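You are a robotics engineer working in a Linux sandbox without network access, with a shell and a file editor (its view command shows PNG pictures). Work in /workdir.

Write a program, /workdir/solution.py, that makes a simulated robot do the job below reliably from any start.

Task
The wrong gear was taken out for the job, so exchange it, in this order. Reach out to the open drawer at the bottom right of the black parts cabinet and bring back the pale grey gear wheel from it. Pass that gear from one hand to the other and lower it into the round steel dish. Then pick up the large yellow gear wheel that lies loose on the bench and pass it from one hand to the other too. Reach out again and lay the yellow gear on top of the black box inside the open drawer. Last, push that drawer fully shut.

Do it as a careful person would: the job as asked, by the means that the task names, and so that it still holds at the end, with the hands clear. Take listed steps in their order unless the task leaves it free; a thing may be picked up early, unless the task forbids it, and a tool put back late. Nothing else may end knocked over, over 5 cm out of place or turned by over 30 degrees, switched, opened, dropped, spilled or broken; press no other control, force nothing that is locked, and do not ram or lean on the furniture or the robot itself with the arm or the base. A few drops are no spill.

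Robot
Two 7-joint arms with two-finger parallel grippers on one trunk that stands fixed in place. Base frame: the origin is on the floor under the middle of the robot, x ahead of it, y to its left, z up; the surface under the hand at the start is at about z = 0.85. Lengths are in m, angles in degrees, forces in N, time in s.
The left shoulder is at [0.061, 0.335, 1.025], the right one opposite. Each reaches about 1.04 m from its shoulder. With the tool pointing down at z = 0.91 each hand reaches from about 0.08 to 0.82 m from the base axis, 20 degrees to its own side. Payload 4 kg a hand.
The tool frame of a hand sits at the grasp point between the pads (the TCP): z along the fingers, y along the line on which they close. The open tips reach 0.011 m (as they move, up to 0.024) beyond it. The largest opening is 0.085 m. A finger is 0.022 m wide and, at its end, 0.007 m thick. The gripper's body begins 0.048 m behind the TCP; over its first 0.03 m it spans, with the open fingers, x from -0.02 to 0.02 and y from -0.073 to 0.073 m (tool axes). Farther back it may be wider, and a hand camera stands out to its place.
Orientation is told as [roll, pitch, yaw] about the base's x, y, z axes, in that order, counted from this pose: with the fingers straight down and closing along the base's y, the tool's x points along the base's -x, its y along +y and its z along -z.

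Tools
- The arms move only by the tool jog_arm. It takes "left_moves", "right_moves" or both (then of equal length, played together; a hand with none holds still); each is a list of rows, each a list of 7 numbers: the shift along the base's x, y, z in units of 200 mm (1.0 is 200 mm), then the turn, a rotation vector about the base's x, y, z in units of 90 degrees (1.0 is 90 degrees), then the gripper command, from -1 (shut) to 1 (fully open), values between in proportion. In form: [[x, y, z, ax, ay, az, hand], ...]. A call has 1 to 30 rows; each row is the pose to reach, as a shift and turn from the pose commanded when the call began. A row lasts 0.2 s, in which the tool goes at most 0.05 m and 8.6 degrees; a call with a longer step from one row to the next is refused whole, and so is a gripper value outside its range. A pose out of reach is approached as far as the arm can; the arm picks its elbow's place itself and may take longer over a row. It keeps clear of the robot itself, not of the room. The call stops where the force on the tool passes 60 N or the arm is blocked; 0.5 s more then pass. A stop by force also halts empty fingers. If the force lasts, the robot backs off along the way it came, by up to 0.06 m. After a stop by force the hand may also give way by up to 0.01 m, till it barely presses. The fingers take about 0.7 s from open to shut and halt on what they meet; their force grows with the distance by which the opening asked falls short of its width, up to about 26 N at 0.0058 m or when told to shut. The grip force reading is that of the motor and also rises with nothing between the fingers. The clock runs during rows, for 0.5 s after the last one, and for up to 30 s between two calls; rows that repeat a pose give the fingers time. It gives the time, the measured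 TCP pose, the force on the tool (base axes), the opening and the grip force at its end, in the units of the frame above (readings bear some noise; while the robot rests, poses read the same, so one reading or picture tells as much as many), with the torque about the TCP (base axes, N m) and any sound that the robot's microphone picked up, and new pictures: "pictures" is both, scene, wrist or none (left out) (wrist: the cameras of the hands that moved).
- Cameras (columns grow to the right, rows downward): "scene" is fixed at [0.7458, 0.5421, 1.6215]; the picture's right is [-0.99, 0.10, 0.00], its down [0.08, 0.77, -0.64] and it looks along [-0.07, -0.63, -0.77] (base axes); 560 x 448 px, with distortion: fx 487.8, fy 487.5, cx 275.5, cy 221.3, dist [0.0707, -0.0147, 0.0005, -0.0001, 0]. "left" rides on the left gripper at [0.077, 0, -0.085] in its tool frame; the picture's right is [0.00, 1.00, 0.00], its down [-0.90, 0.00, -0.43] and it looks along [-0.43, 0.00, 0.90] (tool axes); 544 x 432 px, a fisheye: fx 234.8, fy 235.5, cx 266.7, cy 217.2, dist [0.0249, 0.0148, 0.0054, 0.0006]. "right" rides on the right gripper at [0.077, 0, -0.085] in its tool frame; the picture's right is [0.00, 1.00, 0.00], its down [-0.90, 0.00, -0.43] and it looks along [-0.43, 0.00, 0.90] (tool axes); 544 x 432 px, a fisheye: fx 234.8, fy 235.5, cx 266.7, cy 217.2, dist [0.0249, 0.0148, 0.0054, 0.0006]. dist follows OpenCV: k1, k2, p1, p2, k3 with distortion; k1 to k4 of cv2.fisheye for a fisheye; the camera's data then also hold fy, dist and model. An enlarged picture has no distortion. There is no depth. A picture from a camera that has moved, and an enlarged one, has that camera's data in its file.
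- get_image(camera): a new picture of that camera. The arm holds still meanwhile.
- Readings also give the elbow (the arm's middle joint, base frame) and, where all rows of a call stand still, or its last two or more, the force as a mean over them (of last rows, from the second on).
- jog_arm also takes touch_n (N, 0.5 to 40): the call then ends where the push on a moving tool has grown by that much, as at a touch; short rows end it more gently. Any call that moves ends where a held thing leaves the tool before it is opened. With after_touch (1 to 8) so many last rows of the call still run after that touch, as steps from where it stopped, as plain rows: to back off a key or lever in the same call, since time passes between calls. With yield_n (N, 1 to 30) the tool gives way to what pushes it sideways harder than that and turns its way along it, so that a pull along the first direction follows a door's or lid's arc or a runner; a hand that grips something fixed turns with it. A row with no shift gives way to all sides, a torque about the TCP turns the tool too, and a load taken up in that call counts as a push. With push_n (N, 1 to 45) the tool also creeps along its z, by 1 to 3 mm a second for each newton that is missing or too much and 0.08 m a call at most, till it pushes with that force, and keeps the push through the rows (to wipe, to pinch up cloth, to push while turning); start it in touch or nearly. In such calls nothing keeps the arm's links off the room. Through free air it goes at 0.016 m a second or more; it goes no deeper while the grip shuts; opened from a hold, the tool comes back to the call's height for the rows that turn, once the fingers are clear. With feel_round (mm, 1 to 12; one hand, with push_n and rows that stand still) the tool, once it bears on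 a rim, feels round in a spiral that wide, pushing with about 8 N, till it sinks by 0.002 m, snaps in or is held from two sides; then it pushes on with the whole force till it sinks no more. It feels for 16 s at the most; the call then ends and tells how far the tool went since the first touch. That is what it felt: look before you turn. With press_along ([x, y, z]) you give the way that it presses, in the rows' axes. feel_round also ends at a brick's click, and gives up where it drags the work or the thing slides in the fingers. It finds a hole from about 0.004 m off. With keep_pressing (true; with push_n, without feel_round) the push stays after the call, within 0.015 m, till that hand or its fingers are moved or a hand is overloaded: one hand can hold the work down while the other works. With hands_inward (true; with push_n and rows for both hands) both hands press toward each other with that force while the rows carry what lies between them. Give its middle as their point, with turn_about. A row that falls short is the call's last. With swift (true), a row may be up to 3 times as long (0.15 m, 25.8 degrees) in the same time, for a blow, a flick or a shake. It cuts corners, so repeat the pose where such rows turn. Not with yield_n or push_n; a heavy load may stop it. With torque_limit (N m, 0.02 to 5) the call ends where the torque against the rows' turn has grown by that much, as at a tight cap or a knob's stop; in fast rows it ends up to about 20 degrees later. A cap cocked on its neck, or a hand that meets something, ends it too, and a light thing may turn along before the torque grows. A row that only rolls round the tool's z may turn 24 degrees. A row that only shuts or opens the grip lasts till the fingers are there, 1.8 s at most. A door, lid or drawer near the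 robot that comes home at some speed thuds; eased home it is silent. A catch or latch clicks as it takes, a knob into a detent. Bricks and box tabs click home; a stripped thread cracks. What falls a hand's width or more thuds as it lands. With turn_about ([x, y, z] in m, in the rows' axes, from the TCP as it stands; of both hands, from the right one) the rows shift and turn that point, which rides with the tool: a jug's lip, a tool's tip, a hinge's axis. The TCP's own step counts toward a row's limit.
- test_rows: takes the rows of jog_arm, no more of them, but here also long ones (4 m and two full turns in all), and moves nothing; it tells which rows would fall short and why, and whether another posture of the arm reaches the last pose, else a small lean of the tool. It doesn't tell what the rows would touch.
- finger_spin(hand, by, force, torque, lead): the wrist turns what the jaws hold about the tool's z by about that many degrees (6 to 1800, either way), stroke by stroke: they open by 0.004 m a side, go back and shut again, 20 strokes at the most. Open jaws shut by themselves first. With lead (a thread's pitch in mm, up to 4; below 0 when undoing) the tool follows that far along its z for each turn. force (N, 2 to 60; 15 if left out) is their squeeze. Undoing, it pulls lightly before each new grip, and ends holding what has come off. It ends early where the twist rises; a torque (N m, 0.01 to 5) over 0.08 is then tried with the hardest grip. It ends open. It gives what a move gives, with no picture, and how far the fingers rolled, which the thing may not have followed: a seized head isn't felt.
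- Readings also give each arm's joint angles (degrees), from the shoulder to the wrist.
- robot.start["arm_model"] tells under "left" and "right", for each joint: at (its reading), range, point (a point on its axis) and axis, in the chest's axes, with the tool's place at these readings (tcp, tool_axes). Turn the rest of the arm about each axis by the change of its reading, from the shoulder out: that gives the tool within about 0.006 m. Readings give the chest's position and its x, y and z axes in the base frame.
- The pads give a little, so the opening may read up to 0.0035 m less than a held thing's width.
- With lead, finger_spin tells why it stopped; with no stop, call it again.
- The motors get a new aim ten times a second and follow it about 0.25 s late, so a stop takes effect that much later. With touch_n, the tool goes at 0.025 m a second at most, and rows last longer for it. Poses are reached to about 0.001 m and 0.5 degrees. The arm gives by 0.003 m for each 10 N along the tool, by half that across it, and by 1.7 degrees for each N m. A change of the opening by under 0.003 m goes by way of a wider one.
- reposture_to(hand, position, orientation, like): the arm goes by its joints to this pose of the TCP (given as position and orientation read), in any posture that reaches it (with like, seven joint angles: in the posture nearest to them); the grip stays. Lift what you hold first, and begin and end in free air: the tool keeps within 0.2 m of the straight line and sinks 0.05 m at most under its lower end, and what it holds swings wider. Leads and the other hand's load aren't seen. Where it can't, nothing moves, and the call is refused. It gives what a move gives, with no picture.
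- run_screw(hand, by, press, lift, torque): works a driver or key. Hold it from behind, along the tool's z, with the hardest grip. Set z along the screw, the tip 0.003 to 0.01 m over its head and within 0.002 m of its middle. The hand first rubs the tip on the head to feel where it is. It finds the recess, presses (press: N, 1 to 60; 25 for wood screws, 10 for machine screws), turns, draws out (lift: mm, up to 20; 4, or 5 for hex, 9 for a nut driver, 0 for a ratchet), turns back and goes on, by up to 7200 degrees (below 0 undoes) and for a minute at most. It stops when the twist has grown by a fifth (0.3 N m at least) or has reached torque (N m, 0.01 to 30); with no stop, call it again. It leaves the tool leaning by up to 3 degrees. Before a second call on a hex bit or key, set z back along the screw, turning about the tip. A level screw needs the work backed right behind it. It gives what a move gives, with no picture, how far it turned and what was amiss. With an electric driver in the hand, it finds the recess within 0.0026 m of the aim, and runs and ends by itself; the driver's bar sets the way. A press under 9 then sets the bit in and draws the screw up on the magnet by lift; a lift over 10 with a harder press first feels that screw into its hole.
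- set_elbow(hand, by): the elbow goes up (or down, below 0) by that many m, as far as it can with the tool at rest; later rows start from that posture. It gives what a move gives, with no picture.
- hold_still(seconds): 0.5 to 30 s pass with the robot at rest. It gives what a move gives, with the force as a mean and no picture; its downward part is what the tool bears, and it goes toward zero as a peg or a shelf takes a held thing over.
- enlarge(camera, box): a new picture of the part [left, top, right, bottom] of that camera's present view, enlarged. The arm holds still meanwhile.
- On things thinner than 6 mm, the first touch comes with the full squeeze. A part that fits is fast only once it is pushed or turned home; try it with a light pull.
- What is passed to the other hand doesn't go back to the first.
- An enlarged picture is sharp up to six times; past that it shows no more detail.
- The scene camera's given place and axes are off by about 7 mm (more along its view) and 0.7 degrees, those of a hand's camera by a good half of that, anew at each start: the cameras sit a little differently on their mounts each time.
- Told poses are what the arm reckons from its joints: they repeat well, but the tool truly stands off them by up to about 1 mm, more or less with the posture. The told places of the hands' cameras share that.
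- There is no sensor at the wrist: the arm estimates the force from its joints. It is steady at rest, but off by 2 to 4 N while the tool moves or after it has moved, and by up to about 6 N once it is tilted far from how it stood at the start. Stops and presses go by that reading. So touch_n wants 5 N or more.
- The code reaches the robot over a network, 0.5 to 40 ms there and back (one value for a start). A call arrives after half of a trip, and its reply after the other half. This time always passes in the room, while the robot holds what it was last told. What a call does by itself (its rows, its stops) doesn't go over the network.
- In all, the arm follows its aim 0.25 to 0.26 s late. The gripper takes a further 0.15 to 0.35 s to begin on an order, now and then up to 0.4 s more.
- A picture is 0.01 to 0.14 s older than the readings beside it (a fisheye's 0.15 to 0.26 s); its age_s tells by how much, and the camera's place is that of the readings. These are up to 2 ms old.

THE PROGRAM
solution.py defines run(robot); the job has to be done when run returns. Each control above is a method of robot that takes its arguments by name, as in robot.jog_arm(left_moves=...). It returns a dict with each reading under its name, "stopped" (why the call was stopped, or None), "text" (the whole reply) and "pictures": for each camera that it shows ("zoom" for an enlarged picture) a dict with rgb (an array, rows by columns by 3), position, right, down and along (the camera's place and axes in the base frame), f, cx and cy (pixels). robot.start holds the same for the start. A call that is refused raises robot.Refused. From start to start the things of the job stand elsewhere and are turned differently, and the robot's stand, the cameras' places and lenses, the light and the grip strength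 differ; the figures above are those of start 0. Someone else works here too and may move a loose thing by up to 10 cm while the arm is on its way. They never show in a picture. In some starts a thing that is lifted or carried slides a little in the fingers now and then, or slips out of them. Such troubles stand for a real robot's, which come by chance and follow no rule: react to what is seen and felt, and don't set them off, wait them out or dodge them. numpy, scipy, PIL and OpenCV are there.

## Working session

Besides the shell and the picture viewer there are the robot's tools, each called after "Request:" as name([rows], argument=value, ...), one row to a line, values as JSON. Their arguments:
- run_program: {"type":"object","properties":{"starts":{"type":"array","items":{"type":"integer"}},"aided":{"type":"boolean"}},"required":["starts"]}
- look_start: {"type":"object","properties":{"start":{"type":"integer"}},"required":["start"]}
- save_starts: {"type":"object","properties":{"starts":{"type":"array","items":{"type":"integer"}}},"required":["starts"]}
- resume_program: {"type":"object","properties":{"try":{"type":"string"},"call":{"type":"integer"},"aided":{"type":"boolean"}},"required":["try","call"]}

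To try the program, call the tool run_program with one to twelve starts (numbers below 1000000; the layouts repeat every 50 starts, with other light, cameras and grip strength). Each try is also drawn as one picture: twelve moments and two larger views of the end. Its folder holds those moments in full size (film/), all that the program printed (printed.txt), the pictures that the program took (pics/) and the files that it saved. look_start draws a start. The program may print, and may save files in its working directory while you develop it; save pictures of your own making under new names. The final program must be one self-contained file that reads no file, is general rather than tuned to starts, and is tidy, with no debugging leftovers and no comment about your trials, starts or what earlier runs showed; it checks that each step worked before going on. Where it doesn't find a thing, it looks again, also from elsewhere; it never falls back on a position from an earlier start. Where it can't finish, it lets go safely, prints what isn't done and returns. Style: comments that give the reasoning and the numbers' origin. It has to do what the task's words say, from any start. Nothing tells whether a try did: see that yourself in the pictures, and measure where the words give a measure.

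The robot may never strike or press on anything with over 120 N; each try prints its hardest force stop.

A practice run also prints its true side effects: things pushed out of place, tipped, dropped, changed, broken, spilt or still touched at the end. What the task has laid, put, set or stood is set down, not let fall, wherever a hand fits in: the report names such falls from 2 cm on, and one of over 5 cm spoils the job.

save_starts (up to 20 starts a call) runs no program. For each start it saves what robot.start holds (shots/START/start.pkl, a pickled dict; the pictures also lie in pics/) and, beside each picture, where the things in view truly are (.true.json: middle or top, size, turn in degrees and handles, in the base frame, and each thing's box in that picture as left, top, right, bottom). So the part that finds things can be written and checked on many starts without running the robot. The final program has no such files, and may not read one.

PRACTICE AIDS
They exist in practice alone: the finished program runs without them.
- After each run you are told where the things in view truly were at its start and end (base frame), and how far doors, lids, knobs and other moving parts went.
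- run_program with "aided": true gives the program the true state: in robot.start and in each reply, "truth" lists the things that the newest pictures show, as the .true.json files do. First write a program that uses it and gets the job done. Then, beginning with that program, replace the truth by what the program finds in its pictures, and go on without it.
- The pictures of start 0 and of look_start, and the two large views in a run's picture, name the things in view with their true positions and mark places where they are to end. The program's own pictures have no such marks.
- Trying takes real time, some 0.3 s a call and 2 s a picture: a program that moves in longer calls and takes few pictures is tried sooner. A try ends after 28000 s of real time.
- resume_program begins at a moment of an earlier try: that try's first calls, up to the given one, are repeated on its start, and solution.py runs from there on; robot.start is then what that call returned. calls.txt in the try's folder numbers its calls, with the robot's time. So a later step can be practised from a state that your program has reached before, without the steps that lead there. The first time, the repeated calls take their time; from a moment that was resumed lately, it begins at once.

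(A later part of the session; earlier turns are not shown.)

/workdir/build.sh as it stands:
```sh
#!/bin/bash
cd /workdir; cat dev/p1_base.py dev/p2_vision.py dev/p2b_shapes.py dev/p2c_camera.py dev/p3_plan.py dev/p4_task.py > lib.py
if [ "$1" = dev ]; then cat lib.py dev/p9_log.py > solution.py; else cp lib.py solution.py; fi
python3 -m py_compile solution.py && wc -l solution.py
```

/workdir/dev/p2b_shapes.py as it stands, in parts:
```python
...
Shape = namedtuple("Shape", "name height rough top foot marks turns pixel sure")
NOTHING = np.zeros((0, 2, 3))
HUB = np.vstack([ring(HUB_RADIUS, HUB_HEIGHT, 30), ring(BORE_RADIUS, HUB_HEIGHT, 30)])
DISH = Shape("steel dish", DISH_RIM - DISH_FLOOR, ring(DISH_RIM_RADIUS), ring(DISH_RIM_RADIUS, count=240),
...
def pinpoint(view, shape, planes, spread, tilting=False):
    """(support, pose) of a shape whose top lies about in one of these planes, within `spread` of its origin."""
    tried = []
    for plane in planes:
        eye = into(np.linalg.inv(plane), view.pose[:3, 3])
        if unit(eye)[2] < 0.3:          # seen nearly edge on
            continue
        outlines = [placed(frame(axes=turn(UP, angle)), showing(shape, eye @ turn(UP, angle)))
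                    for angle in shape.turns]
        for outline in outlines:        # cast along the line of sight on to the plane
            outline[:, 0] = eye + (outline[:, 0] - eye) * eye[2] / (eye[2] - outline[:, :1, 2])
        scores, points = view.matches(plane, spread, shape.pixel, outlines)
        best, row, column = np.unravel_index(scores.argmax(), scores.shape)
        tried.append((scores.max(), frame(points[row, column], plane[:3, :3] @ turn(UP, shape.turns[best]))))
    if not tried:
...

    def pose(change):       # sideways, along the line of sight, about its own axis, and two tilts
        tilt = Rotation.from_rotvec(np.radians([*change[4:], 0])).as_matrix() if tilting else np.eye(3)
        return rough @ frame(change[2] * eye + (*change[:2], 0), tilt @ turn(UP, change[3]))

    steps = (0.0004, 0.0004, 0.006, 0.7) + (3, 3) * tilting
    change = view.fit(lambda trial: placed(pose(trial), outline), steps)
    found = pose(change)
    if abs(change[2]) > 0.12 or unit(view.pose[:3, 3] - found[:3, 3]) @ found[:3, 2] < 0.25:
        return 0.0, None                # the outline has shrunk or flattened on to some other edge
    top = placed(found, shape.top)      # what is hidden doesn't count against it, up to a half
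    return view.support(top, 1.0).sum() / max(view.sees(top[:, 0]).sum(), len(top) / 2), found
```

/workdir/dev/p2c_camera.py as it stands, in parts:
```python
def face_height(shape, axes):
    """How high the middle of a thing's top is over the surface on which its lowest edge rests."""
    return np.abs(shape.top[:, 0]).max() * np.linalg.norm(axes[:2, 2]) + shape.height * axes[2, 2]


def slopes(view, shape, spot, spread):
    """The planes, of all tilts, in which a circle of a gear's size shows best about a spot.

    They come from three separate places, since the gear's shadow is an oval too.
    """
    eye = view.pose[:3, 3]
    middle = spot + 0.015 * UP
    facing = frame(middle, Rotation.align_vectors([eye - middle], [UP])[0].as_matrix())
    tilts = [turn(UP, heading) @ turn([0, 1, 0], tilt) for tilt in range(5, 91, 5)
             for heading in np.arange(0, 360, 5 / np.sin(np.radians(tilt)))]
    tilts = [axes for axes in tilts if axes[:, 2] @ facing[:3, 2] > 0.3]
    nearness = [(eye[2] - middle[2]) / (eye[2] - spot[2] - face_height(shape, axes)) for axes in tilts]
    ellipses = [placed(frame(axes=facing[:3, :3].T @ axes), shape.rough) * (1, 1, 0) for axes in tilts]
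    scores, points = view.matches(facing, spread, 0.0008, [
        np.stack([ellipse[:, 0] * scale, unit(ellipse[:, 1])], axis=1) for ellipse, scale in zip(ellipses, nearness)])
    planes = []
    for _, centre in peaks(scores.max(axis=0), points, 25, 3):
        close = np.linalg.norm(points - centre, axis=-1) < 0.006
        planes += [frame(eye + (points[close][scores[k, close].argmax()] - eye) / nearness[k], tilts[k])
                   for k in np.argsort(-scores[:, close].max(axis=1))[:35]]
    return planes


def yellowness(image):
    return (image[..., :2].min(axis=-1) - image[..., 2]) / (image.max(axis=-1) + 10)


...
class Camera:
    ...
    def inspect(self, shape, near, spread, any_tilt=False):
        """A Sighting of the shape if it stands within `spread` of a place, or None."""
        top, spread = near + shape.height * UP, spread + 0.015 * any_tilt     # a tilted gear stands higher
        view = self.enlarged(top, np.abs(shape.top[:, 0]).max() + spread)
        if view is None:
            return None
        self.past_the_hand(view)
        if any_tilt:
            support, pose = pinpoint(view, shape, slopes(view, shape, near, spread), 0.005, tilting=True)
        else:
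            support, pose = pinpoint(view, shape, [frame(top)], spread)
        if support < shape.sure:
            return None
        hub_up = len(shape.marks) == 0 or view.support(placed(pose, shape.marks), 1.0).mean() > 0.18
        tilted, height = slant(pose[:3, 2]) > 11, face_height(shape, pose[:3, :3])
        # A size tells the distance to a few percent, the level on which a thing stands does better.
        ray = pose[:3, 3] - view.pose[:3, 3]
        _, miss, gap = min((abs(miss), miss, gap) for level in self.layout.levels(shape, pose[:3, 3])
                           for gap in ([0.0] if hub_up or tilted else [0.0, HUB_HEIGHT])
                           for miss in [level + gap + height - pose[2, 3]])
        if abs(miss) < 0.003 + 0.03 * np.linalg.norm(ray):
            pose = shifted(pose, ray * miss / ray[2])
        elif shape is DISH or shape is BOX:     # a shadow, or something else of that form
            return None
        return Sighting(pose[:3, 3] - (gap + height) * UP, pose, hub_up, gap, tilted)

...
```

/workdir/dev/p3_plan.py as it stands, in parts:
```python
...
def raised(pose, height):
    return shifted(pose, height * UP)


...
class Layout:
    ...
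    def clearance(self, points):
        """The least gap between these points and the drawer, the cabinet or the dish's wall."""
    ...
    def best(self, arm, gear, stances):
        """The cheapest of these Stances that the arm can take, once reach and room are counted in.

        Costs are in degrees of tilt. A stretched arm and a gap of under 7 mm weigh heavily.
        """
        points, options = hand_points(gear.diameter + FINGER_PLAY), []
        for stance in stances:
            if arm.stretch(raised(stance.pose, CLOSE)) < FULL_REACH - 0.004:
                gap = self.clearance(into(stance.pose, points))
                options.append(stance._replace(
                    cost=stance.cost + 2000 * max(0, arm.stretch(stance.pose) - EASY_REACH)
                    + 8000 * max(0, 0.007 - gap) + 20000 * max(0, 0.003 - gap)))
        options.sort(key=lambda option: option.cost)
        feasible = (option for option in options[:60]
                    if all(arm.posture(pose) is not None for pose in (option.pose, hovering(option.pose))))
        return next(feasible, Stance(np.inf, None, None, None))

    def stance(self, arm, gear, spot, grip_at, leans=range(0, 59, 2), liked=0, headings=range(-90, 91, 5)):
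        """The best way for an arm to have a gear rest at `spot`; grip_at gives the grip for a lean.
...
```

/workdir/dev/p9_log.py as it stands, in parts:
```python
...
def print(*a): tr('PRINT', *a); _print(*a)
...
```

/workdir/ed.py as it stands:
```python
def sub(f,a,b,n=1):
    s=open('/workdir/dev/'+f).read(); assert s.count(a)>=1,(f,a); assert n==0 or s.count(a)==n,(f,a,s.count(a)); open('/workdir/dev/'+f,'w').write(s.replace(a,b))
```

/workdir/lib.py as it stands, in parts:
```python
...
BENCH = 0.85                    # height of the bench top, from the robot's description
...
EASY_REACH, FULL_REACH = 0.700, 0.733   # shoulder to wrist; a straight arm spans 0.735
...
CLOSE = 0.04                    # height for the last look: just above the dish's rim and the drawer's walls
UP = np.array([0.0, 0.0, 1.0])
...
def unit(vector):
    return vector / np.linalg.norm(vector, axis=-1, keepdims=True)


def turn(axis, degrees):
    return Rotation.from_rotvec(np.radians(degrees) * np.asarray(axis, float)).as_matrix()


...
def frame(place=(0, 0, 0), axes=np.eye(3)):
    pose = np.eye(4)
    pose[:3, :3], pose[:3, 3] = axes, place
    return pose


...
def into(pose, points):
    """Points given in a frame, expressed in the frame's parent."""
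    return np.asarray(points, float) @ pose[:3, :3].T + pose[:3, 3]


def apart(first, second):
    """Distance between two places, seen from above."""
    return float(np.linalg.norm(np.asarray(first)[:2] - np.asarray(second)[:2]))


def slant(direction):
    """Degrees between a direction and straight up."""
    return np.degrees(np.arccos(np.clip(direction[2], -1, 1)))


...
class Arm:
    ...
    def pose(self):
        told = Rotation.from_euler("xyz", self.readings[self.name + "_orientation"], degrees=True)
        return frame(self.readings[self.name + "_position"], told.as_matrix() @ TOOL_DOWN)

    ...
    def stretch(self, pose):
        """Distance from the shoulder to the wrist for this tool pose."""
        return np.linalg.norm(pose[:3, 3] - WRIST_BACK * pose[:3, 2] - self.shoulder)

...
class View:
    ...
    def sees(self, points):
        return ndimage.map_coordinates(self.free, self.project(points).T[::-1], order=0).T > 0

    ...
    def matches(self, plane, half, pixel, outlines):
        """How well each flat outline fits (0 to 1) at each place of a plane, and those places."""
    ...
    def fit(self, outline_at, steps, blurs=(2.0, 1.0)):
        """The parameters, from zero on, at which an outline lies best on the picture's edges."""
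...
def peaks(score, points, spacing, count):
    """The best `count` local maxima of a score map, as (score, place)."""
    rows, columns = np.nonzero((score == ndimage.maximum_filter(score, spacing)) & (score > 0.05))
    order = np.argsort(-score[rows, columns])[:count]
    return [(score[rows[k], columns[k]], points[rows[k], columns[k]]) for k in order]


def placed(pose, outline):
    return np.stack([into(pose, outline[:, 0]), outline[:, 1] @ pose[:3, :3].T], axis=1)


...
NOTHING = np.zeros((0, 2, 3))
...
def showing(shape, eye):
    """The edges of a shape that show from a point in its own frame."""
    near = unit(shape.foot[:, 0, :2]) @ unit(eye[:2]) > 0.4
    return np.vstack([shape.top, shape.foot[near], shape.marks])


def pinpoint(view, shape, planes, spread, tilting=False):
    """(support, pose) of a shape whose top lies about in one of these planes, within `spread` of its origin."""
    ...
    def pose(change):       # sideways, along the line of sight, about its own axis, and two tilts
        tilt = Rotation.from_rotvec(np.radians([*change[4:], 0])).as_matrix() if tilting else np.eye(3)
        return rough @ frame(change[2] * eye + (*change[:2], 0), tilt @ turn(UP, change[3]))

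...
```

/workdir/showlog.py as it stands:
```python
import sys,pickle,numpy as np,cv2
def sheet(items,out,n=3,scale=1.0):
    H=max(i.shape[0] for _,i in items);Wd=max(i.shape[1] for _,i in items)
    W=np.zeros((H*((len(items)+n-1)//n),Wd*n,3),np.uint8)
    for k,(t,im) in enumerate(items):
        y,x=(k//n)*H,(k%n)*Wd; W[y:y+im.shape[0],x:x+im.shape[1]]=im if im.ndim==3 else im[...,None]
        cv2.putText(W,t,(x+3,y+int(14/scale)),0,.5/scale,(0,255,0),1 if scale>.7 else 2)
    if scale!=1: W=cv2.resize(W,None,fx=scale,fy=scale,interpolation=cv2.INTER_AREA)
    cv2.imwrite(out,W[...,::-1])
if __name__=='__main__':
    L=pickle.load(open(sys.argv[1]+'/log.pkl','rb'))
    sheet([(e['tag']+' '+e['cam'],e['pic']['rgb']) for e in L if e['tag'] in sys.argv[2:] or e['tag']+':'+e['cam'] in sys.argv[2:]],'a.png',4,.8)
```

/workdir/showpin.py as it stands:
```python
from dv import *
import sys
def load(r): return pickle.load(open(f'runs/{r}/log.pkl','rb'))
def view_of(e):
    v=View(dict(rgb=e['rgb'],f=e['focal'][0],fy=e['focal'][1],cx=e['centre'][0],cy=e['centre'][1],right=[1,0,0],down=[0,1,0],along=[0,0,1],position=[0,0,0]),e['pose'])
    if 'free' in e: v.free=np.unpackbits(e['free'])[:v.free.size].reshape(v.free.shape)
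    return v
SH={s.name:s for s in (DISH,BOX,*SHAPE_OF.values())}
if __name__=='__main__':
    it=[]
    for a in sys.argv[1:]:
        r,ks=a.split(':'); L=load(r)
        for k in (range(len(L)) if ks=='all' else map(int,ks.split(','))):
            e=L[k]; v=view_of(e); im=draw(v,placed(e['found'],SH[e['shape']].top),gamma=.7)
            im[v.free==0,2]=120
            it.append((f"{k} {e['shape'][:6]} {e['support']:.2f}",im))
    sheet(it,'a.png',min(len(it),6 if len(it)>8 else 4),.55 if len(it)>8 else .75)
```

View /workdir/a.png

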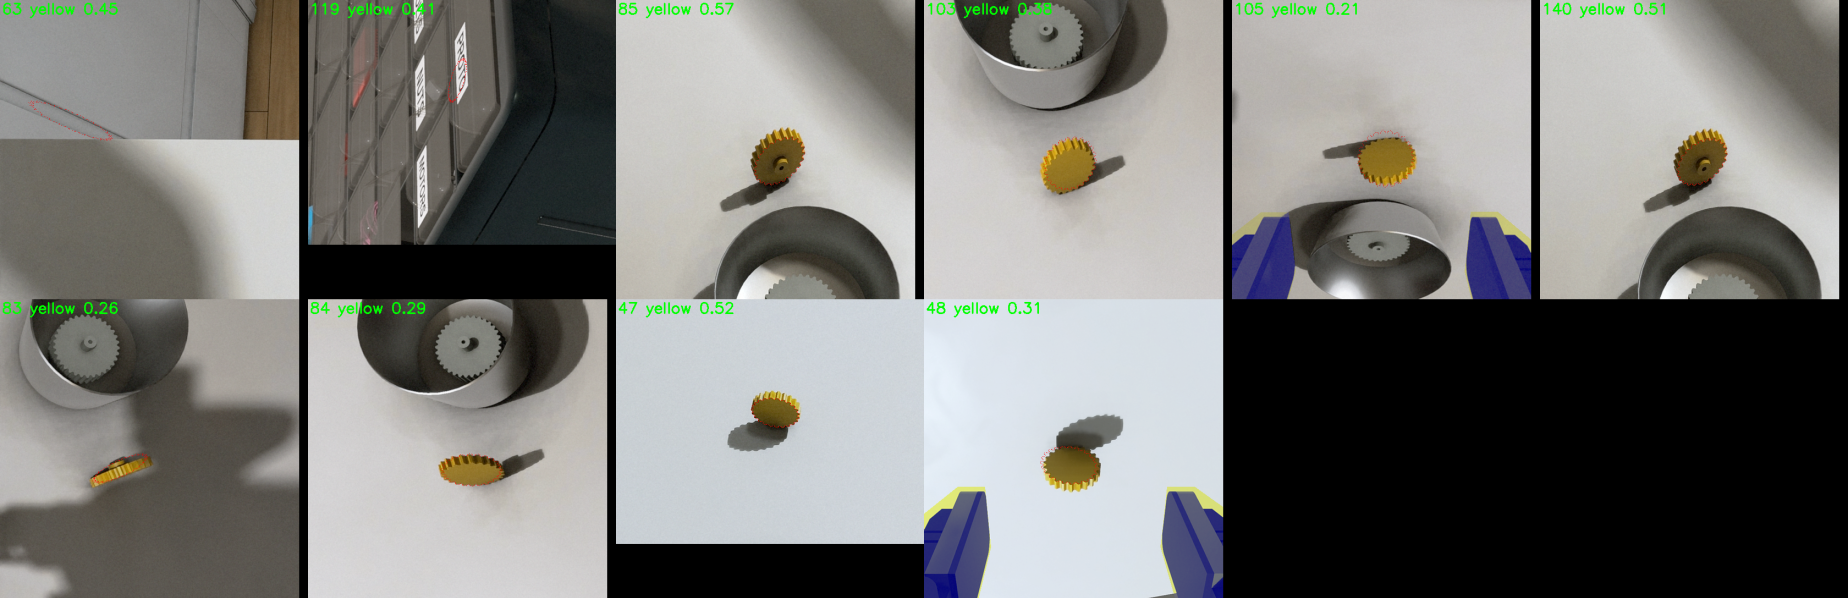

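```bash
cd /workdir && cat dv.py | head -30; cat > t14.py <<'E'
from showpin import *
import glob, os
if not os.path.exists('tilt.pkl'):
    S=[]
    for r in ('019_start56','019_start60','019_start68','020_start60','020_start61','020_start62','021_start61','021_start62','021_start63'):
        for k,e in enumerate(load(r)):
            if not e['tilting'] or e['spread']!=.005 or not e['truth']: continue
            v=view_of(e); c=np.array(e['truth']['centre']); ray=v.pose[:3,:3]@np.r_[(v.size/2-v.centre)/v.focal,1]
            sh=SH[e['shape']]
            near=v.pose[:3,3]+ray*(BENCH+.007-v.pose[2,3])/ray[2]-.007*UP
            e=dict(e,near=near,name=f'{r[1:3]}_{r[-2:]}:{k}',there=bool(apart(near,c)<.06 and v.sees([c])[0] and e['truth']['tilt']>80))
            S.append(e)
    pickle.dump(S,open('tilt.pkl','wb'))
S=pickle.load(open('tilt.pkl','rb'))
print(len(S),sum(e['there'] for e in S))
print([(e['name'],round(e['support'],2)) for e in S if e['there']])
print(sorted([(round(e['support'],2),e['name']) for e in S if not e['there']])[-12:])
E
python3 t14.py | sed 's/np.float64//g'
```

```text
import pickle,numpy as np,cv2,glob,json,time
from lib import *
from showlog import sheet
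np.set_printoptions(suppress=True,linewidth=200,precision=3)
def logs(r): return pickle.load(open(f'runs/{r}/log.pkl','rb'))
def truth(e,n,D=None):
    c=[t for t in e['truth'] if n in t['name'] and 'size' in t and (D is None or abs(max(t['size'])-D)<.004)]
    return c[0] if c else None
def draw(v,*outs,gamma=.6,s=1):
    im=(255*(v.rgb/255.)**gamma).astype('uint8'); im=cv2.resize(im,None,fx=s,fy=s,interpolation=cv2.INTER_CUBIC)
    for k,o in enumerate(outs):
        for p in (v.project(o[:,0])+.5)*s-.5:
            if np.abs(p).max()<5000: cv2.circle(im,(int(round(p[0])),int(round(p[1]))),0 if s==1 else 1,[(255,0,0),(0,255,0),(0,80,255)][k%3],-1)
    return im
def calib(e):
    v=View(e['pic']); T=e['poses'][e['cam']]; o=placed(T,finger_outline(e['w'][e['cam']]))
    at=lambda s: o-np.array([v.pose[:3,:3]@s,[0,0,0]])
    g=np.arange(-.010,.0101,.001)
    s0=max((np.array(s) for s in itertools.product(g,g,g[::3])),key=lambda s:v.support(at(s),2.0,.5).mean())
    s=s0+v.fit(lambda d:at(s0+d),[.0005,.0005,.001])
    return np.linalg.inv(T)@v.pose@frame(s),s,v.support(at(s),1.0).mean(),draw(v,at(s),s=2)[150:520]
164 82
[('19_56:22', (0.53)), ('19_56:23', (0.39)), ('19_56:24', (0.5)), ('19_60:22', (0.65)), ('19_60:23', (0.1)), ('19_60:37', (0.65)), ('19_60:38', (0.11)), ('19_60:52', (0.65)), ('19_60:53', (0.12)), ('19_60:67', (0.65)), ('19_60:68', (0.28)), ('19_60:82', (0.65)), ('19_60:83', (0.11)), ('19_60:97', (0.65)), ('19_60:98', (0.11)), ('19_60:112', (0.65)), ('19_60:113', (0.25)), ('19_60:127', (0.65)), ('19_60:128', (0.26)), ('19_60:142', (0.65)), ('19_60:143', (0.27)), ('19_60:157', (0.65)), ('19_60:158', (0.11)), ('19_60:172', (0.65)), ('19_60:173', (0.12)), ('20_60:21', (0.66)), ('20_60:22', (0.46)), ('20_60:23', (0.65)), ('20_60:55', (0.61)), ('20_60:56', (0.55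)), ('20_60:57', (0.77)), ('20_61:21', (0.21)), ('20_61:23', (0.21)), ('20_61:38', (0.34)), ('20_61:54', (0.2)), ('20_61:69', (0.34)), ('20_61:85', (0.08)), ('20_61:98', (0.16)), ('20_62:40', (0.18)), ('20_62:44', (0.02)), ('20_62:62', (0.37)), ('20_62:74', (0.06)), ('20_62:94', (0.1)), ('20_62:108', (0.06)), ('20_62:135', (0.24)), ('21_61:22', (0.14)), ('21_61:27', (0.43)), ('21_61:28', (0.38)), ('21_61:29', (0.6)), ('21_61:58', (0.3)), ('21_61:75', (0.3)), ('21_61:82', (0.16)), ('21_61:83', (0.26)), ('21_61:84', (0.29)), ('21_61:85', (0.57)), ('21_61:87', (0.18)), ('21_61:98', (0.3)), ('21_61:103', (0.38)), ('21_61:105', (0.21)), ('21_61:117', (0.29)), ('21_61:132', (0.29)), ('21_61:137', (0.11)), ('21_61:138', (0.22)), ('21_61:139', (0.3)), ('21_61:140', (0.51)), ('21_61:142', (0.18)), ('21_61:154', (0.31)), ('21_61:159', (0.13)), ('21_61:160', (0.44)), ('21_61:162', (0.14)), ('21_61:173', (0.29)), ('21_62:47', (0.52)), ('21_62:48', (0.31)), ('21_62:61', (0.51)), ('21_62:62', (0.58)), ('21_62:63', (0.77)), ('21_63:21', (0.42)), ('21_63:22', (0.45)), ('21_63:23', (0.61)), ('21_63:52', (0.52)), ('21_63:53', (0.54)), ('21_63:54', (0.73))]
[((0.21), '21_61:23'), ((0.22), '19_60:171'), ((0.26), '21_61:157'), ((0.26), '21_61:62'), ((0.28), '21_61:134'), ((0.29), '21_61:102'), ((0.3), '21_61:100'), ((0.31), '21_61:60'), ((0.37), '21_61:77'), ((0.41), '21_61:119'), ((0.41), '21_61:175'), ((0.45), '21_61:63')]
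```

```bash
cd /workdir && cat > e4.py <<'E'
from ed import sub
sub('p2c_camera.py', '''    """The planes, of all tilts, in which a circle of a gear's size shows best about a spot.
''', '''    """The planes, of all tilts, in which a plain disc of a gear's size shows best about a spot.
''')
sub('p2c_camera.py', '''    ellipses = [placed(frame(axes=facing[:3, :3].T @ axes), shape.rough) * (1, 1, 0) for axes in tilts]
''', '''    disc = shape._replace(top=shape.rough, foot=placed(frame(-shape.height * UP), shape.rough), marks=NOTHING)
    ellipses = [placed(frame(axes=facing[:3, :3].T @ axes), showing(disc, facing[:3, 2] @ axes)) * (1, 1, 0)
                for axes in tilts]
''')
E
python3 e4.py; ./build.sh; cat > t15.py <<'E'
from showpin import *
from multiprocessing import Pool
S=pickle.load(open('tilt.pkl','rb'))
keep='19_56:22 19_56:23 19_56:24 19_60:22 19_60:23 19_60:68 20_60:22 20_60:56 20_61:21 20_61:23 20_61:38 20_61:69 20_62:44 20_62:62 20_62:135 21_61:22 21_61:27 21_61:28 21_61:58 21_61:84 21_61:85 21_61:87 21_61:103 21_61:105 21_61:139 21_61:142 21_61:162 21_62:47 21_62:48 21_63:21 21_63:22 21_61:77 21_61:119 21_61:175 21_61:63 21_61:60 21_61:102'.split()
def f(e):
    v=view_of(e); sh=SH[e['shape']]; t=time.time()
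    s,p=pinpoint(v,sh,slopes(v,sh,e['near'],.055),.005,True)
    if p is None: return f"{e['name']} {e['there']} {e['support']:.2f} -> none"
    return f"{e['name']:10} {e['there']} {e['support']:.2f} -> {s:.2f} tilt {slant(p[:3,2]):.0f} facing {unit(v.pose[:3,3]-p[:3,3])@p[:3,2]:.2f} off {1000*np.linalg.norm(p[:3,3]-e['truth']['centre']):.0f} {time.time()-t:.1f}s"
with Pool(2) as P: print(*P.map(f,[e for e in S if e['name'] in keep]),sep='\n')
E
OMP_NUM_THREADS=1 python3 t15.py
```

```text
1237 solution.py
19_56:22   True 0.53 -> 0.53 tilt 90 facing 0.64 off 17 4.9s
19_56:23   True 0.39 -> 0.39 tilt 91 facing 0.68 off 7 3.8s
19_56:24   True 0.50 -> 0.50 tilt 90 facing 0.64 off 6 4.1s
19_60:22   True 0.65 -> 0.64 tilt 90 facing 0.69 off 5 3.9s
19_60:23   True 0.10 -> 0.45 tilt 91 facing 0.69 off 6 3.1s
19_60:68   True 0.28 -> 0.45 tilt 91 facing 0.69 off 6 3.2s
20_60:22   True 0.46 -> 0.46 tilt 91 facing 0.69 off 6 3.2s
20_60:56   True 0.55 -> 0.55 tilt 91 facing 0.68 off 5 2.4s
20_61:21   True 0.21 -> 0.12 tilt 71 facing 0.78 off 41 4.9s
20_61:23   True 0.21 -> 0.21 tilt 23 facing 1.00 off 35 4.1s
20_61:38   True 0.34 -> 0.34 tilt 90 facing 0.49 off 9 4.3s
20_61:69   True 0.34 -> 0.34 tilt 90 facing 0.41 off 10 4.1s
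20_62:44   True 0.02 -> 0.15 tilt 79 facing 0.47 off 38 4.6s
20_62:62   True 0.37 -> 0.38 tilt 89 facing 0.38 off 3 4.8s
20_62:135  True 0.24 -> 0.34 tilt 89 facing 0.36 off 3 4.2s
21_61:22   True 0.14 -> 0.14 tilt 73 facing 0.77 off 37 4.6s
21_61:27   True 0.43 -> 0.43 tilt 90 facing 0.33 off 2 3.8s
21_61:28   True 0.38 -> 0.38 tilt 90 facing 0.69 off 7 3.6s
21_61:58   True 0.30 -> 0.54 tilt 90 facing 0.57 off 8 3.0s
21_61:60   False 0.31 -> 0.21 tilt 89 facing 0.29 off 761 3.4s
21_61:63 False 0.45 -> none
21_61:77   False 0.37 -> 0.26 tilt 68 facing 0.32 off 546 3.1s
21_61:84   True 0.29 -> 0.33 tilt 87 facing 0.49 off 6 2.6s
21_61:85   True 0.57 -> 0.10 tilt 68 facing 0.85 off 5 2.5s
21_61:87   True 0.18 -> 0.18 tilt 38 facing 1.00 off 6 2.1s
21_61:102 False 0.29 -> none
21_61:103  True 0.38 -> 0.00 tilt 3 facing 0.58 off 73 2.6s
21_61:105  True 0.21 -> 0.21 tilt 46 facing 1.00 off 5 2.2s
21_61:119 False 0.41 -> none
21_61:139  True 0.30 -> 0.32 tilt 87 facing 0.49 off 5 2.6s
21_61:142  True 0.18 -> 0.15 tilt 36 facing 0.99 off 7 2.1s
21_61:162  True 0.14 -> 0.19 tilt 38 facing 1.00 off 6 2.1s
21_61:175  False 0.41 -> 0.23 tilt 70 facing 0.48 off 881 3.2s
21_62:47   True 0.52 -> 0.51 tilt 90 facing 0.59 off 18 2.5s
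21_62:48   True 0.31 -> 0.58 tilt 91 facing 0.68 off 6 2.3s
21_63:21   True 0.42 -> 0.42 tilt 90 facing 0.51 off 12 3.9s
21_63:22   True 0.45 -> 0.45 tilt 90 facing 0.67 off 7 3.3s
```

```bash
cd /workdir && cat > e5.py <<'E'
from ed import sub
sub('p2c_camera.py', '''    """The planes, of all tilts, in which a plain disc of a gear's size shows best about a spot.

    They come from three separate places, since the gear's shadow is an oval too.
    """''', '''    """Bundles of planes, of all tilts, in which a plain disc of a gear's size shows best about a spot.

    They come from three separate places, since the gear's shadow is an oval too,
    and from three separate tilts at each, since a thick disc looks rounder than its face.
    """''')
sub('p2c_camera.py', '''    planes = []
    for _, centre in peaks(scores.max(axis=0), points, 25, 3):
        close = np.linalg.norm(points - centre, axis=-1) < 0.006
        planes += [frame(eye + (points[close][scores[k, close].argmax()] - eye) / nearness[k], tilts[k])
                   for k in np.argsort(-scores[:, close].max(axis=1))[:35]]
    return planes
''', '''    normals = np.array(tilts)[:, :, 2]
    for _, centre in peaks(scores.max(axis=0), points, 25, 3):
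        close = np.linalg.norm(points - centre, axis=-1) < 0.008
        left = np.argsort(-scores[:, close].max(axis=1))
        for _ in range(3):
            alike = normals[left] @ normals[left[0]] > np.cos(np.radians(22))
            yield [frame(eye + (points[close][scores[k, close].argmax()] - eye) / nearness[k], tilts[k])
                   for k in left[alike][:20]]
            left = left[~alike]
''')
sub('p2c_camera.py', '''        if any_tilt:
            support, pose = pinpoint(view, shape, slopes(view, shape, near, spread), 0.005, tilting=True)
''', '''        if any_tilt:
            support, pose = max((pinpoint(view, shape, planes, 0.005, tilting=True)
                                 for planes in slopes(view, shape, near, spread)),
                                key=lambda fit: fit[0], default=(0.0, None))
''')
E
python3 e5.py; ./build.sh; sed -i 's/s,p=pinpoint(v,sh,slopes(v,sh,e\[.near.\],.055),.005,True)/s,p=max((pinpoint(v,sh,pl,.005,True) for pl in slopes(v,sh,e["near"],.055)),key=lambda f:f[0],default=(0,None))/' t15.py; OMP_NUM_THREADS=1 python3 t15.py
```

```text
1243 solution.py
19_56:22   True 0.53 -> 0.55 tilt 38 facing 0.65 off 4 6.7s
19_56:23   True 0.39 -> 0.39 tilt 91 facing 0.68 off 7 5.7s
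19_56:24   True 0.50 -> 0.50 tilt 90 facing 0.64 off 6 5.7s
19_60:22   True 0.65 -> 0.65 tilt 90 facing 0.69 off 5 6.1s
19_60:23   True 0.10 -> 0.45 tilt 91 facing 0.69 off 6 5.6s
19_60:68   True 0.28 -> 0.45 tilt 91 facing 0.69 off 6 5.5s
20_60:22   True 0.46 -> 0.46 tilt 91 facing 0.69 off 6 5.6s
20_60:56   True 0.55 -> 0.55 tilt 91 facing 0.68 off 5 3.8s
20_61:21   True 0.21 -> 0.21 tilt 10 facing 0.88 off 56 6.8s
20_61:23   True 0.21 -> 0.21 tilt 20 facing 1.00 off 35 6.6s
20_61:38   True 0.34 -> 0.34 tilt 90 facing 0.49 off 9 6.7s
20_61:69   True 0.34 -> 0.34 tilt 90 facing 0.41 off 10 7.2s
20_62:44   True 0.02 -> 0.32 tilt 61 facing 0.30 off 41 7.7s
20_62:62   True 0.37 -> 0.38 tilt 89 facing 0.38 off 3 7.7s
20_62:135  True 0.24 -> 0.34 tilt 89 facing 0.36 off 3 7.2s
21_61:22   True 0.14 -> 0.23 tilt 10 facing 0.81 off 55 7.4s
21_61:27   True 0.43 -> 0.43 tilt 90 facing 0.33 off 2 6.4s
21_61:28   True 0.38 -> 0.38 tilt 90 facing 0.69 off 7 5.8s
21_61:58   True 0.30 -> 0.54 tilt 90 facing 0.57 off 8 4.7s
21_61:60   False 0.31 -> 0.39 tilt 61 facing 0.35 off 821 5.4s
21_61:63 False 0.45 -> none
21_61:77   False 0.37 -> 0.30 tilt 90 facing 0.29 off 611 4.8s
21_61:84   True 0.29 -> 0.33 tilt 87 facing 0.49 off 6 4.2s
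21_61:85   True 0.57 -> 0.19 tilt 25 facing 0.86 off 22 4.0s
21_61:87   True 0.18 -> 0.32 tilt 75 facing 0.84 off 5 3.3s
21_61:102 False 0.29 -> none
21_61:103  True 0.38 -> 0.41 tilt 15 facing 0.67 off 16 4.0s
21_61:105  True 0.21 -> 0.34 tilt 5 facing 0.77 off 18 3.9s
21_61:119  False 0.41 -> 0.37 tilt 71 facing 0.32 off 568 4.6s
21_61:139  True 0.30 -> 0.32 tilt 87 facing 0.49 off 5 4.2s
21_61:142  True 0.18 -> 0.20 tilt 47 facing 1.00 off 8 3.5s
21_61:162  True 0.14 -> 0.59 tilt 90 facing 0.67 off 7 3.6s
21_61:175  False 0.41 -> 0.23 tilt 70 facing 0.48 off 881 4.7s
21_62:47   True 0.52 -> 0.51 tilt 90 facing 0.59 off 18 3.8s
21_62:48   True 0.31 -> 0.58 tilt 91 facing 0.68 off 6 3.7s
21_63:21   True 0.42 -> 0.42 tilt 90 facing 0.51 off 12 6.4s
21_63:22   True 0.45 -> 0.45 tilt 90 facing 0.67 off 7 5.3s
```

```bash
cd /workdir && cat > e6.py <<'E'
import re
s=open('dev/p2c_camera.py').read()
a=s.index('def slopes('); b=s.index('def yellowness')
s=s[:a]+'''def pinpoint_tilted(view, shape, spot, spread):
    """(support, pose) of a gear that stands on its rim or leans on something, within `spread` of a spot.

    A plain disc of all tilts gives three separate places, since the gear's
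    shadow is an oval too. The teeth decide among them. Upright comes first: on
    bare bench no other tilt lasts, and an oval alone leaves two tilts open.
    """
    eye = view.pose[:3, 3]
    middle = spot + 0.015 * UP
    facing = frame(middle, Rotation.align_vectors([eye - middle], [UP])[0].as_matrix())
    tilts = [turn(UP, heading) @ turn([0, 1, 0], tilt) for tilt in range(5, 91, 5)
             for heading in np.arange(0, 360, 5 / np.sin(np.radians(tilt)))]
    tilts = [axes for axes in tilts if axes[:, 2] @ facing[:3, 2] > 0.3]
    nearness = [(eye[2] - middle[2]) / (eye[2] - spot[2] - face_height(shape, axes)) for axes in tilts]
    disc = shape._replace(top=shape.rough, foot=placed(frame(-shape.height * UP), shape.rough), marks=NOTHING)
    ovals = [placed(frame(axes=facing[:3, :3].T @ axes), showing(disc, facing[:3, 2] @ axes)) * (1, 1, 0)
             for axes in tilts]
    scores, points = view.matches(facing, spread, 0.0008, [
        np.stack([oval[:, 0] * scale, unit(oval[:, 1])], axis=1) for oval, scale in zip(ovals, nearness)])
    fits = []
    for _, centre in peaks(scores.max(axis=0), points, 25, 3):
        close = np.linalg.norm(points - centre, axis=-1) < 0.008
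        upright = [k for k, axes in enumerate(tilts) if axes[2, 2] < 0.01]
        for group, bonus in ((upright, 0.1), (np.argsort(-scores[:, close].max(axis=1))[:35], 0.0)):
            planes = [frame(eye + (points[close][scores[k, close].argmax()] - eye) / nearness[k], tilts[k])
                      for k in group]
            fits.append((bonus, *pinpoint(view, shape, planes, 0.006, tilting=True)))
    return max(fits, key=lambda fit: fit[0] + fit[1], default=(0.0, 0.0, None))[1:]


'''+s[b:]
s=s.replace('''            support, pose = max((pinpoint(view, shape, planes, 0.005, tilting=True)
                                 for planes in slopes(view, shape, near, spread)),
                                key=lambda fit: fit[0], default=(0.0, None))
''','''            support, pose = pinpoint_tilted(view, shape, near, spread)
''')
open('dev/p2c_camera.py','w').write(s)
E
python3 e6.py; ./build.sh; sed -i 's/s,p=max((pinpoint.*$/s,p=pinpoint_tilted(v,sh,e["near"],.055)/' t15.py; OMP_NUM_THREADS=1 python3 t15.py
```

```text
1242 solution.py
19_56:22   True 0.53 -> 0.53 tilt 90 facing 0.64 off 17 6.9s
19_56:23   True 0.39 -> 0.39 tilt 91 facing 0.68 off 7 5.7s
19_56:24   True 0.50 -> 0.50 tilt 90 facing 0.64 off 6 6.0s
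19_60:22   True 0.65 -> 0.65 tilt 90 facing 0.69 off 5 6.2s
19_60:23   True 0.10 -> 0.45 tilt 91 facing 0.69 off 6 5.4s
19_60:68   True 0.28 -> 0.45 tilt 91 facing 0.69 off 6 5.4s
20_60:22   True 0.46 -> 0.46 tilt 91 facing 0.69 off 6 5.5s
20_60:56   True 0.55 -> 0.55 tilt 91 facing 0.68 off 5 3.8s
20_61:21   True 0.21 -> 0.13 tilt 91 facing 0.52 off 49 6.8s
20_61:23   True 0.21 -> 0.21 tilt 23 facing 1.00 off 35 5.6s
20_61:38   True 0.34 -> 0.34 tilt 90 facing 0.49 off 9 6.6s
20_61:69   True 0.34 -> 0.34 tilt 90 facing 0.41 off 10 6.3s
20_62:44   True 0.02 -> 0.14 tilt 89 facing 0.48 off 18 7.3s
20_62:62   True 0.37 -> 0.38 tilt 89 facing 0.38 off 3 7.6s
20_62:135  True 0.24 -> 0.34 tilt 89 facing 0.36 off 3 6.9s
21_61:22   True 0.14 -> 0.14 tilt 87 facing 0.62 off 23 7.1s
21_61:27   True 0.43 -> 0.43 tilt 90 facing 0.33 off 2 6.4s
21_61:28   True 0.38 -> 0.38 tilt 90 facing 0.69 off 7 6.0s
21_61:58   True 0.30 -> 0.54 tilt 90 facing 0.57 off 8 4.8s
21_61:60   False 0.31 -> 0.26 tilt 90 facing 0.35 off 756 5.0s
21_61:63   False 0.45 -> 0.16 tilt 89 facing 0.59 off 333 4.7s
21_61:77   False 0.37 -> 0.30 tilt 93 facing 0.31 off 587 4.8s
21_61:84   True 0.29 -> 0.27 tilt 85 facing 0.54 off 7 4.4s
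21_61:85   True 0.57 -> 0.56 tilt 90 facing 0.62 off 2 4.6s
21_61:87   True 0.18 -> 0.59 tilt 90 facing 0.68 off 7 3.9s
21_61:102  False 0.29 -> 0.11 tilt 32 facing 0.87 off 297 4.7s
21_61:103  True 0.38 -> 0.60 tilt 91 facing 0.61 off 5 4.3s
21_61:105  True 0.21 -> 0.60 tilt 90 facing 0.69 off 7 3.8s
21_61:119  False 0.41 -> 0.30 tilt 93 facing 0.28 off 593 4.9s
21_61:139  True 0.30 -> 0.45 tilt 90 facing 0.46 off 5 4.6s
21_61:142  True 0.18 -> 0.60 tilt 90 facing 0.68 off 7 3.8s
21_61:162  True 0.14 -> 0.59 tilt 90 facing 0.67 off 7 4.5s
21_61:175  False 0.41 -> 0.23 tilt 88 facing 0.35 off 759 5.6s
21_62:47   True 0.52 -> 0.51 tilt 90 facing 0.59 off 18 4.4s
21_62:48   True 0.31 -> 0.58 tilt 91 facing 0.68 off 6 3.9s
21_63:21   True 0.42 -> 0.42 tilt 90 facing 0.51 off 12 6.9s
21_63:22   True 0.45 -> 0.45 tilt 90 facing 0.67 off 7 5.8s
```

```bash
cd /workdir && grep -h " stance" runs/01[4-9]*/trace.txt runs/02*/trace.txt | sed 's/.*stance//' | sort -k3 -n -r | head -24
```

```text
 left cost 152 lean 48 head 0 stretch 0.711
 right cost 129 lean 48 head 0 stretch 0.599
 right cost 129 lean 48 head 0 stretch 0.593
 right cost 129 lean 48 head 0 stretch 0.593
 right cost 129 lean 48 head 0 stretch 0.571
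 right cost 129 lean 48 head 0 stretch 0.571
 right cost 129 lean 48 head 0 stretch 0.551
 left cost 125 lean 48 head 0 stretch 0.667
 right cost 124 lean 46 head 15 stretch 0.713
 right cost 121 lean 48 head 0 stretch 0.501
 left cost 114 lean 48 head 0 stretch 0.667
 left cost 94 lean 50 head -5 stretch 0.699
 right cost 67 lean 46 head 0 stretch 0.516
 left cost 67 lean 46 head 0 stretch 0.681
 left cost 67 lean 46 head 0 stretch 0.652
 left cost 67 lean 46 head 0 stretch 0.650
 left cost 67 lean 46 head 0 stretch 0.630
 left cost 67 lean 46 head 0 stretch 0.628
 left cost 67 lean 46 head 0 stretch 0.622
 left cost 67 lean 46 head 0 stretch 0.620
 left cost 67 lean 46 head 0 stretch 0.618
 left cost 67 lean 46 head 0 stretch 0.596
 left cost 67 lean 46 head 0 stretch 0.565
 right cost 66 lean 46 head 0 stretch 0.576
```

```bash
cd /workdir && cat > e7.py <<'E'
from ed import sub
sub('p2b_shapes.py', '''        if unit(eye)[2] < 0.3:          # seen nearly edge on
''', '''        if unit(eye)[2] < EDGE_ON:
''')
sub('p2b_shapes.py', '''@ found[:3, 2] < 0.25:''', '''@ found[:3, 2] < EDGE_ON:''')
sub('p2b_shapes.py', '''NOTHING = np.zeros((0, 2, 3))
''', '''EDGE_ON = 0.35                  # sine of 20 degrees: seen flatter than that, any two lines pass for a gear
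NOTHING = np.zeros((0, 2, 3))
''')
sub('p2c_camera.py', '''axes[:, 2] @ facing[:3, 2] > 0.3]''', '''axes[:, 2] @ facing[:3, 2] > EDGE_ON]''')
sub('p2c_camera.py', '''        if support < shape.sure:
            return None
        hub_up''', '''        if support < shape.sure - 0.07 * any_tilt:      # seen aslant, the teeth hide one another
            return None
        hub_up''')
sub('p3_plan.py', '''            if arm.stretch(raised(stance.pose, CLOSE)) < FULL_REACH - 0.004:
                gap = self.clearance(into(stance.pose, points))
                options.append(stance._replace(
                    cost=stance.cost + 2000 * max(0, arm.stretch(stance.pose) - EASY_REACH)
                    + 8000 * max(0, 0.007 - gap) + 20000 * max(0, 0.003 - gap)))
''', '''            gap = self.clearance(into(stance.pose, points))
            if gap > -0.005 and arm.stretch(raised(stance.pose, CLOSE)) < FULL_REACH - 0.004:
                options.append(stance._replace(
                    cost=stance.cost + 2000 * max(0, arm.stretch(stance.pose) - EASY_REACH)
                    + 8000 * max(0, 0.007 - gap) + 20000 * max(0, 0.003 - gap)))
''')
sub('p3_plan.py', '''A stretched arm and a gap of under 7 mm weigh heavily.
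''', '''A stretched arm and a gap of under 7 mm weigh heavily;
        an overlap of more than the 5 mm by which the solids are drawn too large rules it out.
''')
E
python3 e7.py; ./build.sh dev; OMP_NUM_THREADS=1 python3 t15.py | cut -c1-60 | paste - -
```

```text
1319 solution.py
19_56:22   True 0.53 -> 0.53 tilt 90 facing 0.64 off 17 6.5s	19_56:23   True 0.39 -> 0.39 tilt 91 facing 0.68 off 7 5.2s
19_56:24   True 0.50 -> 0.50 tilt 90 facing 0.64 off 6 5.5s	19_60:22   True 0.65 -> 0.65 tilt 90 facing 0.69 off 5 6.5s
19_60:23   True 0.10 -> 0.45 tilt 91 facing 0.69 off 6 5.3s	19_60:68   True 0.28 -> 0.45 tilt 91 facing 0.69 off 6 5.0s
20_60:22   True 0.46 -> 0.46 tilt 91 facing 0.69 off 6 5.0s	20_60:56   True 0.55 -> 0.55 tilt 91 facing 0.68 off 5 3.5s
20_61:21   True 0.21 -> 0.13 tilt 91 facing 0.52 off 49 6.4s	20_61:23   True 0.21 -> 0.21 tilt 23 facing 1.00 off 35 5.5s
20_61:38   True 0.34 -> 0.34 tilt 90 facing 0.49 off 9 6.7s	20_61:69   True 0.34 -> 0.34 tilt 90 facing 0.41 off 10 5.8s
20_62:44   True 0.02 -> 0.14 tilt 91 facing 0.42 off 68 6.5s	20_62:62   True 0.37 -> 0.38 tilt 89 facing 0.38 off 3 6.8s
20_62:135  True 0.24 -> 0.34 tilt 89 facing 0.36 off 3 8.0s	21_61:22   True 0.14 -> 0.16 tilt 82 facing 0.68 off 35 6.8s
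21_61:27   True 0.43 -> 0.21 tilt 87 facing 0.69 off 31 6.1s	21_61:28   True 0.38 -> 0.38 tilt 90 facing 0.69 off 7 6.0s
21_61:58   True 0.30 -> 0.54 tilt 90 facing 0.57 off 8 4.3s	21_61:60   False 0.31 -> 0.12 tilt 93 facing 0.69 off 856 5.
21_61:63 False 0.45 -> none	21_61:77   False 0.37 -> 0.15 tilt 90 facing 0.46 off 533 6.
21_61:84   True 0.29 -> 0.27 tilt 85 facing 0.54 off 7 5.2s	21_61:85   True 0.57 -> 0.56 tilt 90 facing 0.62 off 2 4.5s
21_61:87   True 0.18 -> 0.59 tilt 90 facing 0.68 off 7 4.0s	21_61:102 False 0.29 -> none
21_61:103  True 0.38 -> 0.60 tilt 91 facing 0.61 off 5 5.4s	21_61:105  True 0.21 -> 0.60 tilt 90 facing 0.69 off 7 4.5s
21_61:119  False 0.41 -> 0.15 tilt 90 facing 0.71 off 611 4.	21_61:139  True 0.30 -> 0.45 tilt 90 facing 0.46 off 5 4.8s
21_61:142  True 0.18 -> 0.60 tilt 90 facing 0.68 off 7 4.0s	21_61:162  True 0.14 -> 0.59 tilt 90 facing 0.67 off 7 4.0s
21_61:175  False 0.41 -> 0.23 tilt 88 facing 0.35 off 759 4.	21_62:47   True 0.52 -> 0.51 tilt 90 facing 0.59 off 18 4.4s
21_62:48   True 0.31 -> 0.58 tilt 91 facing 0.68 off 6 4.1s	21_63:21   True 0.42 -> 0.42 tilt 90 facing 0.51 off 12 7.6s
21_63:22   True 0.45 -> 0.45 tilt 90 facing 0.67 off 7 6.1s	
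```

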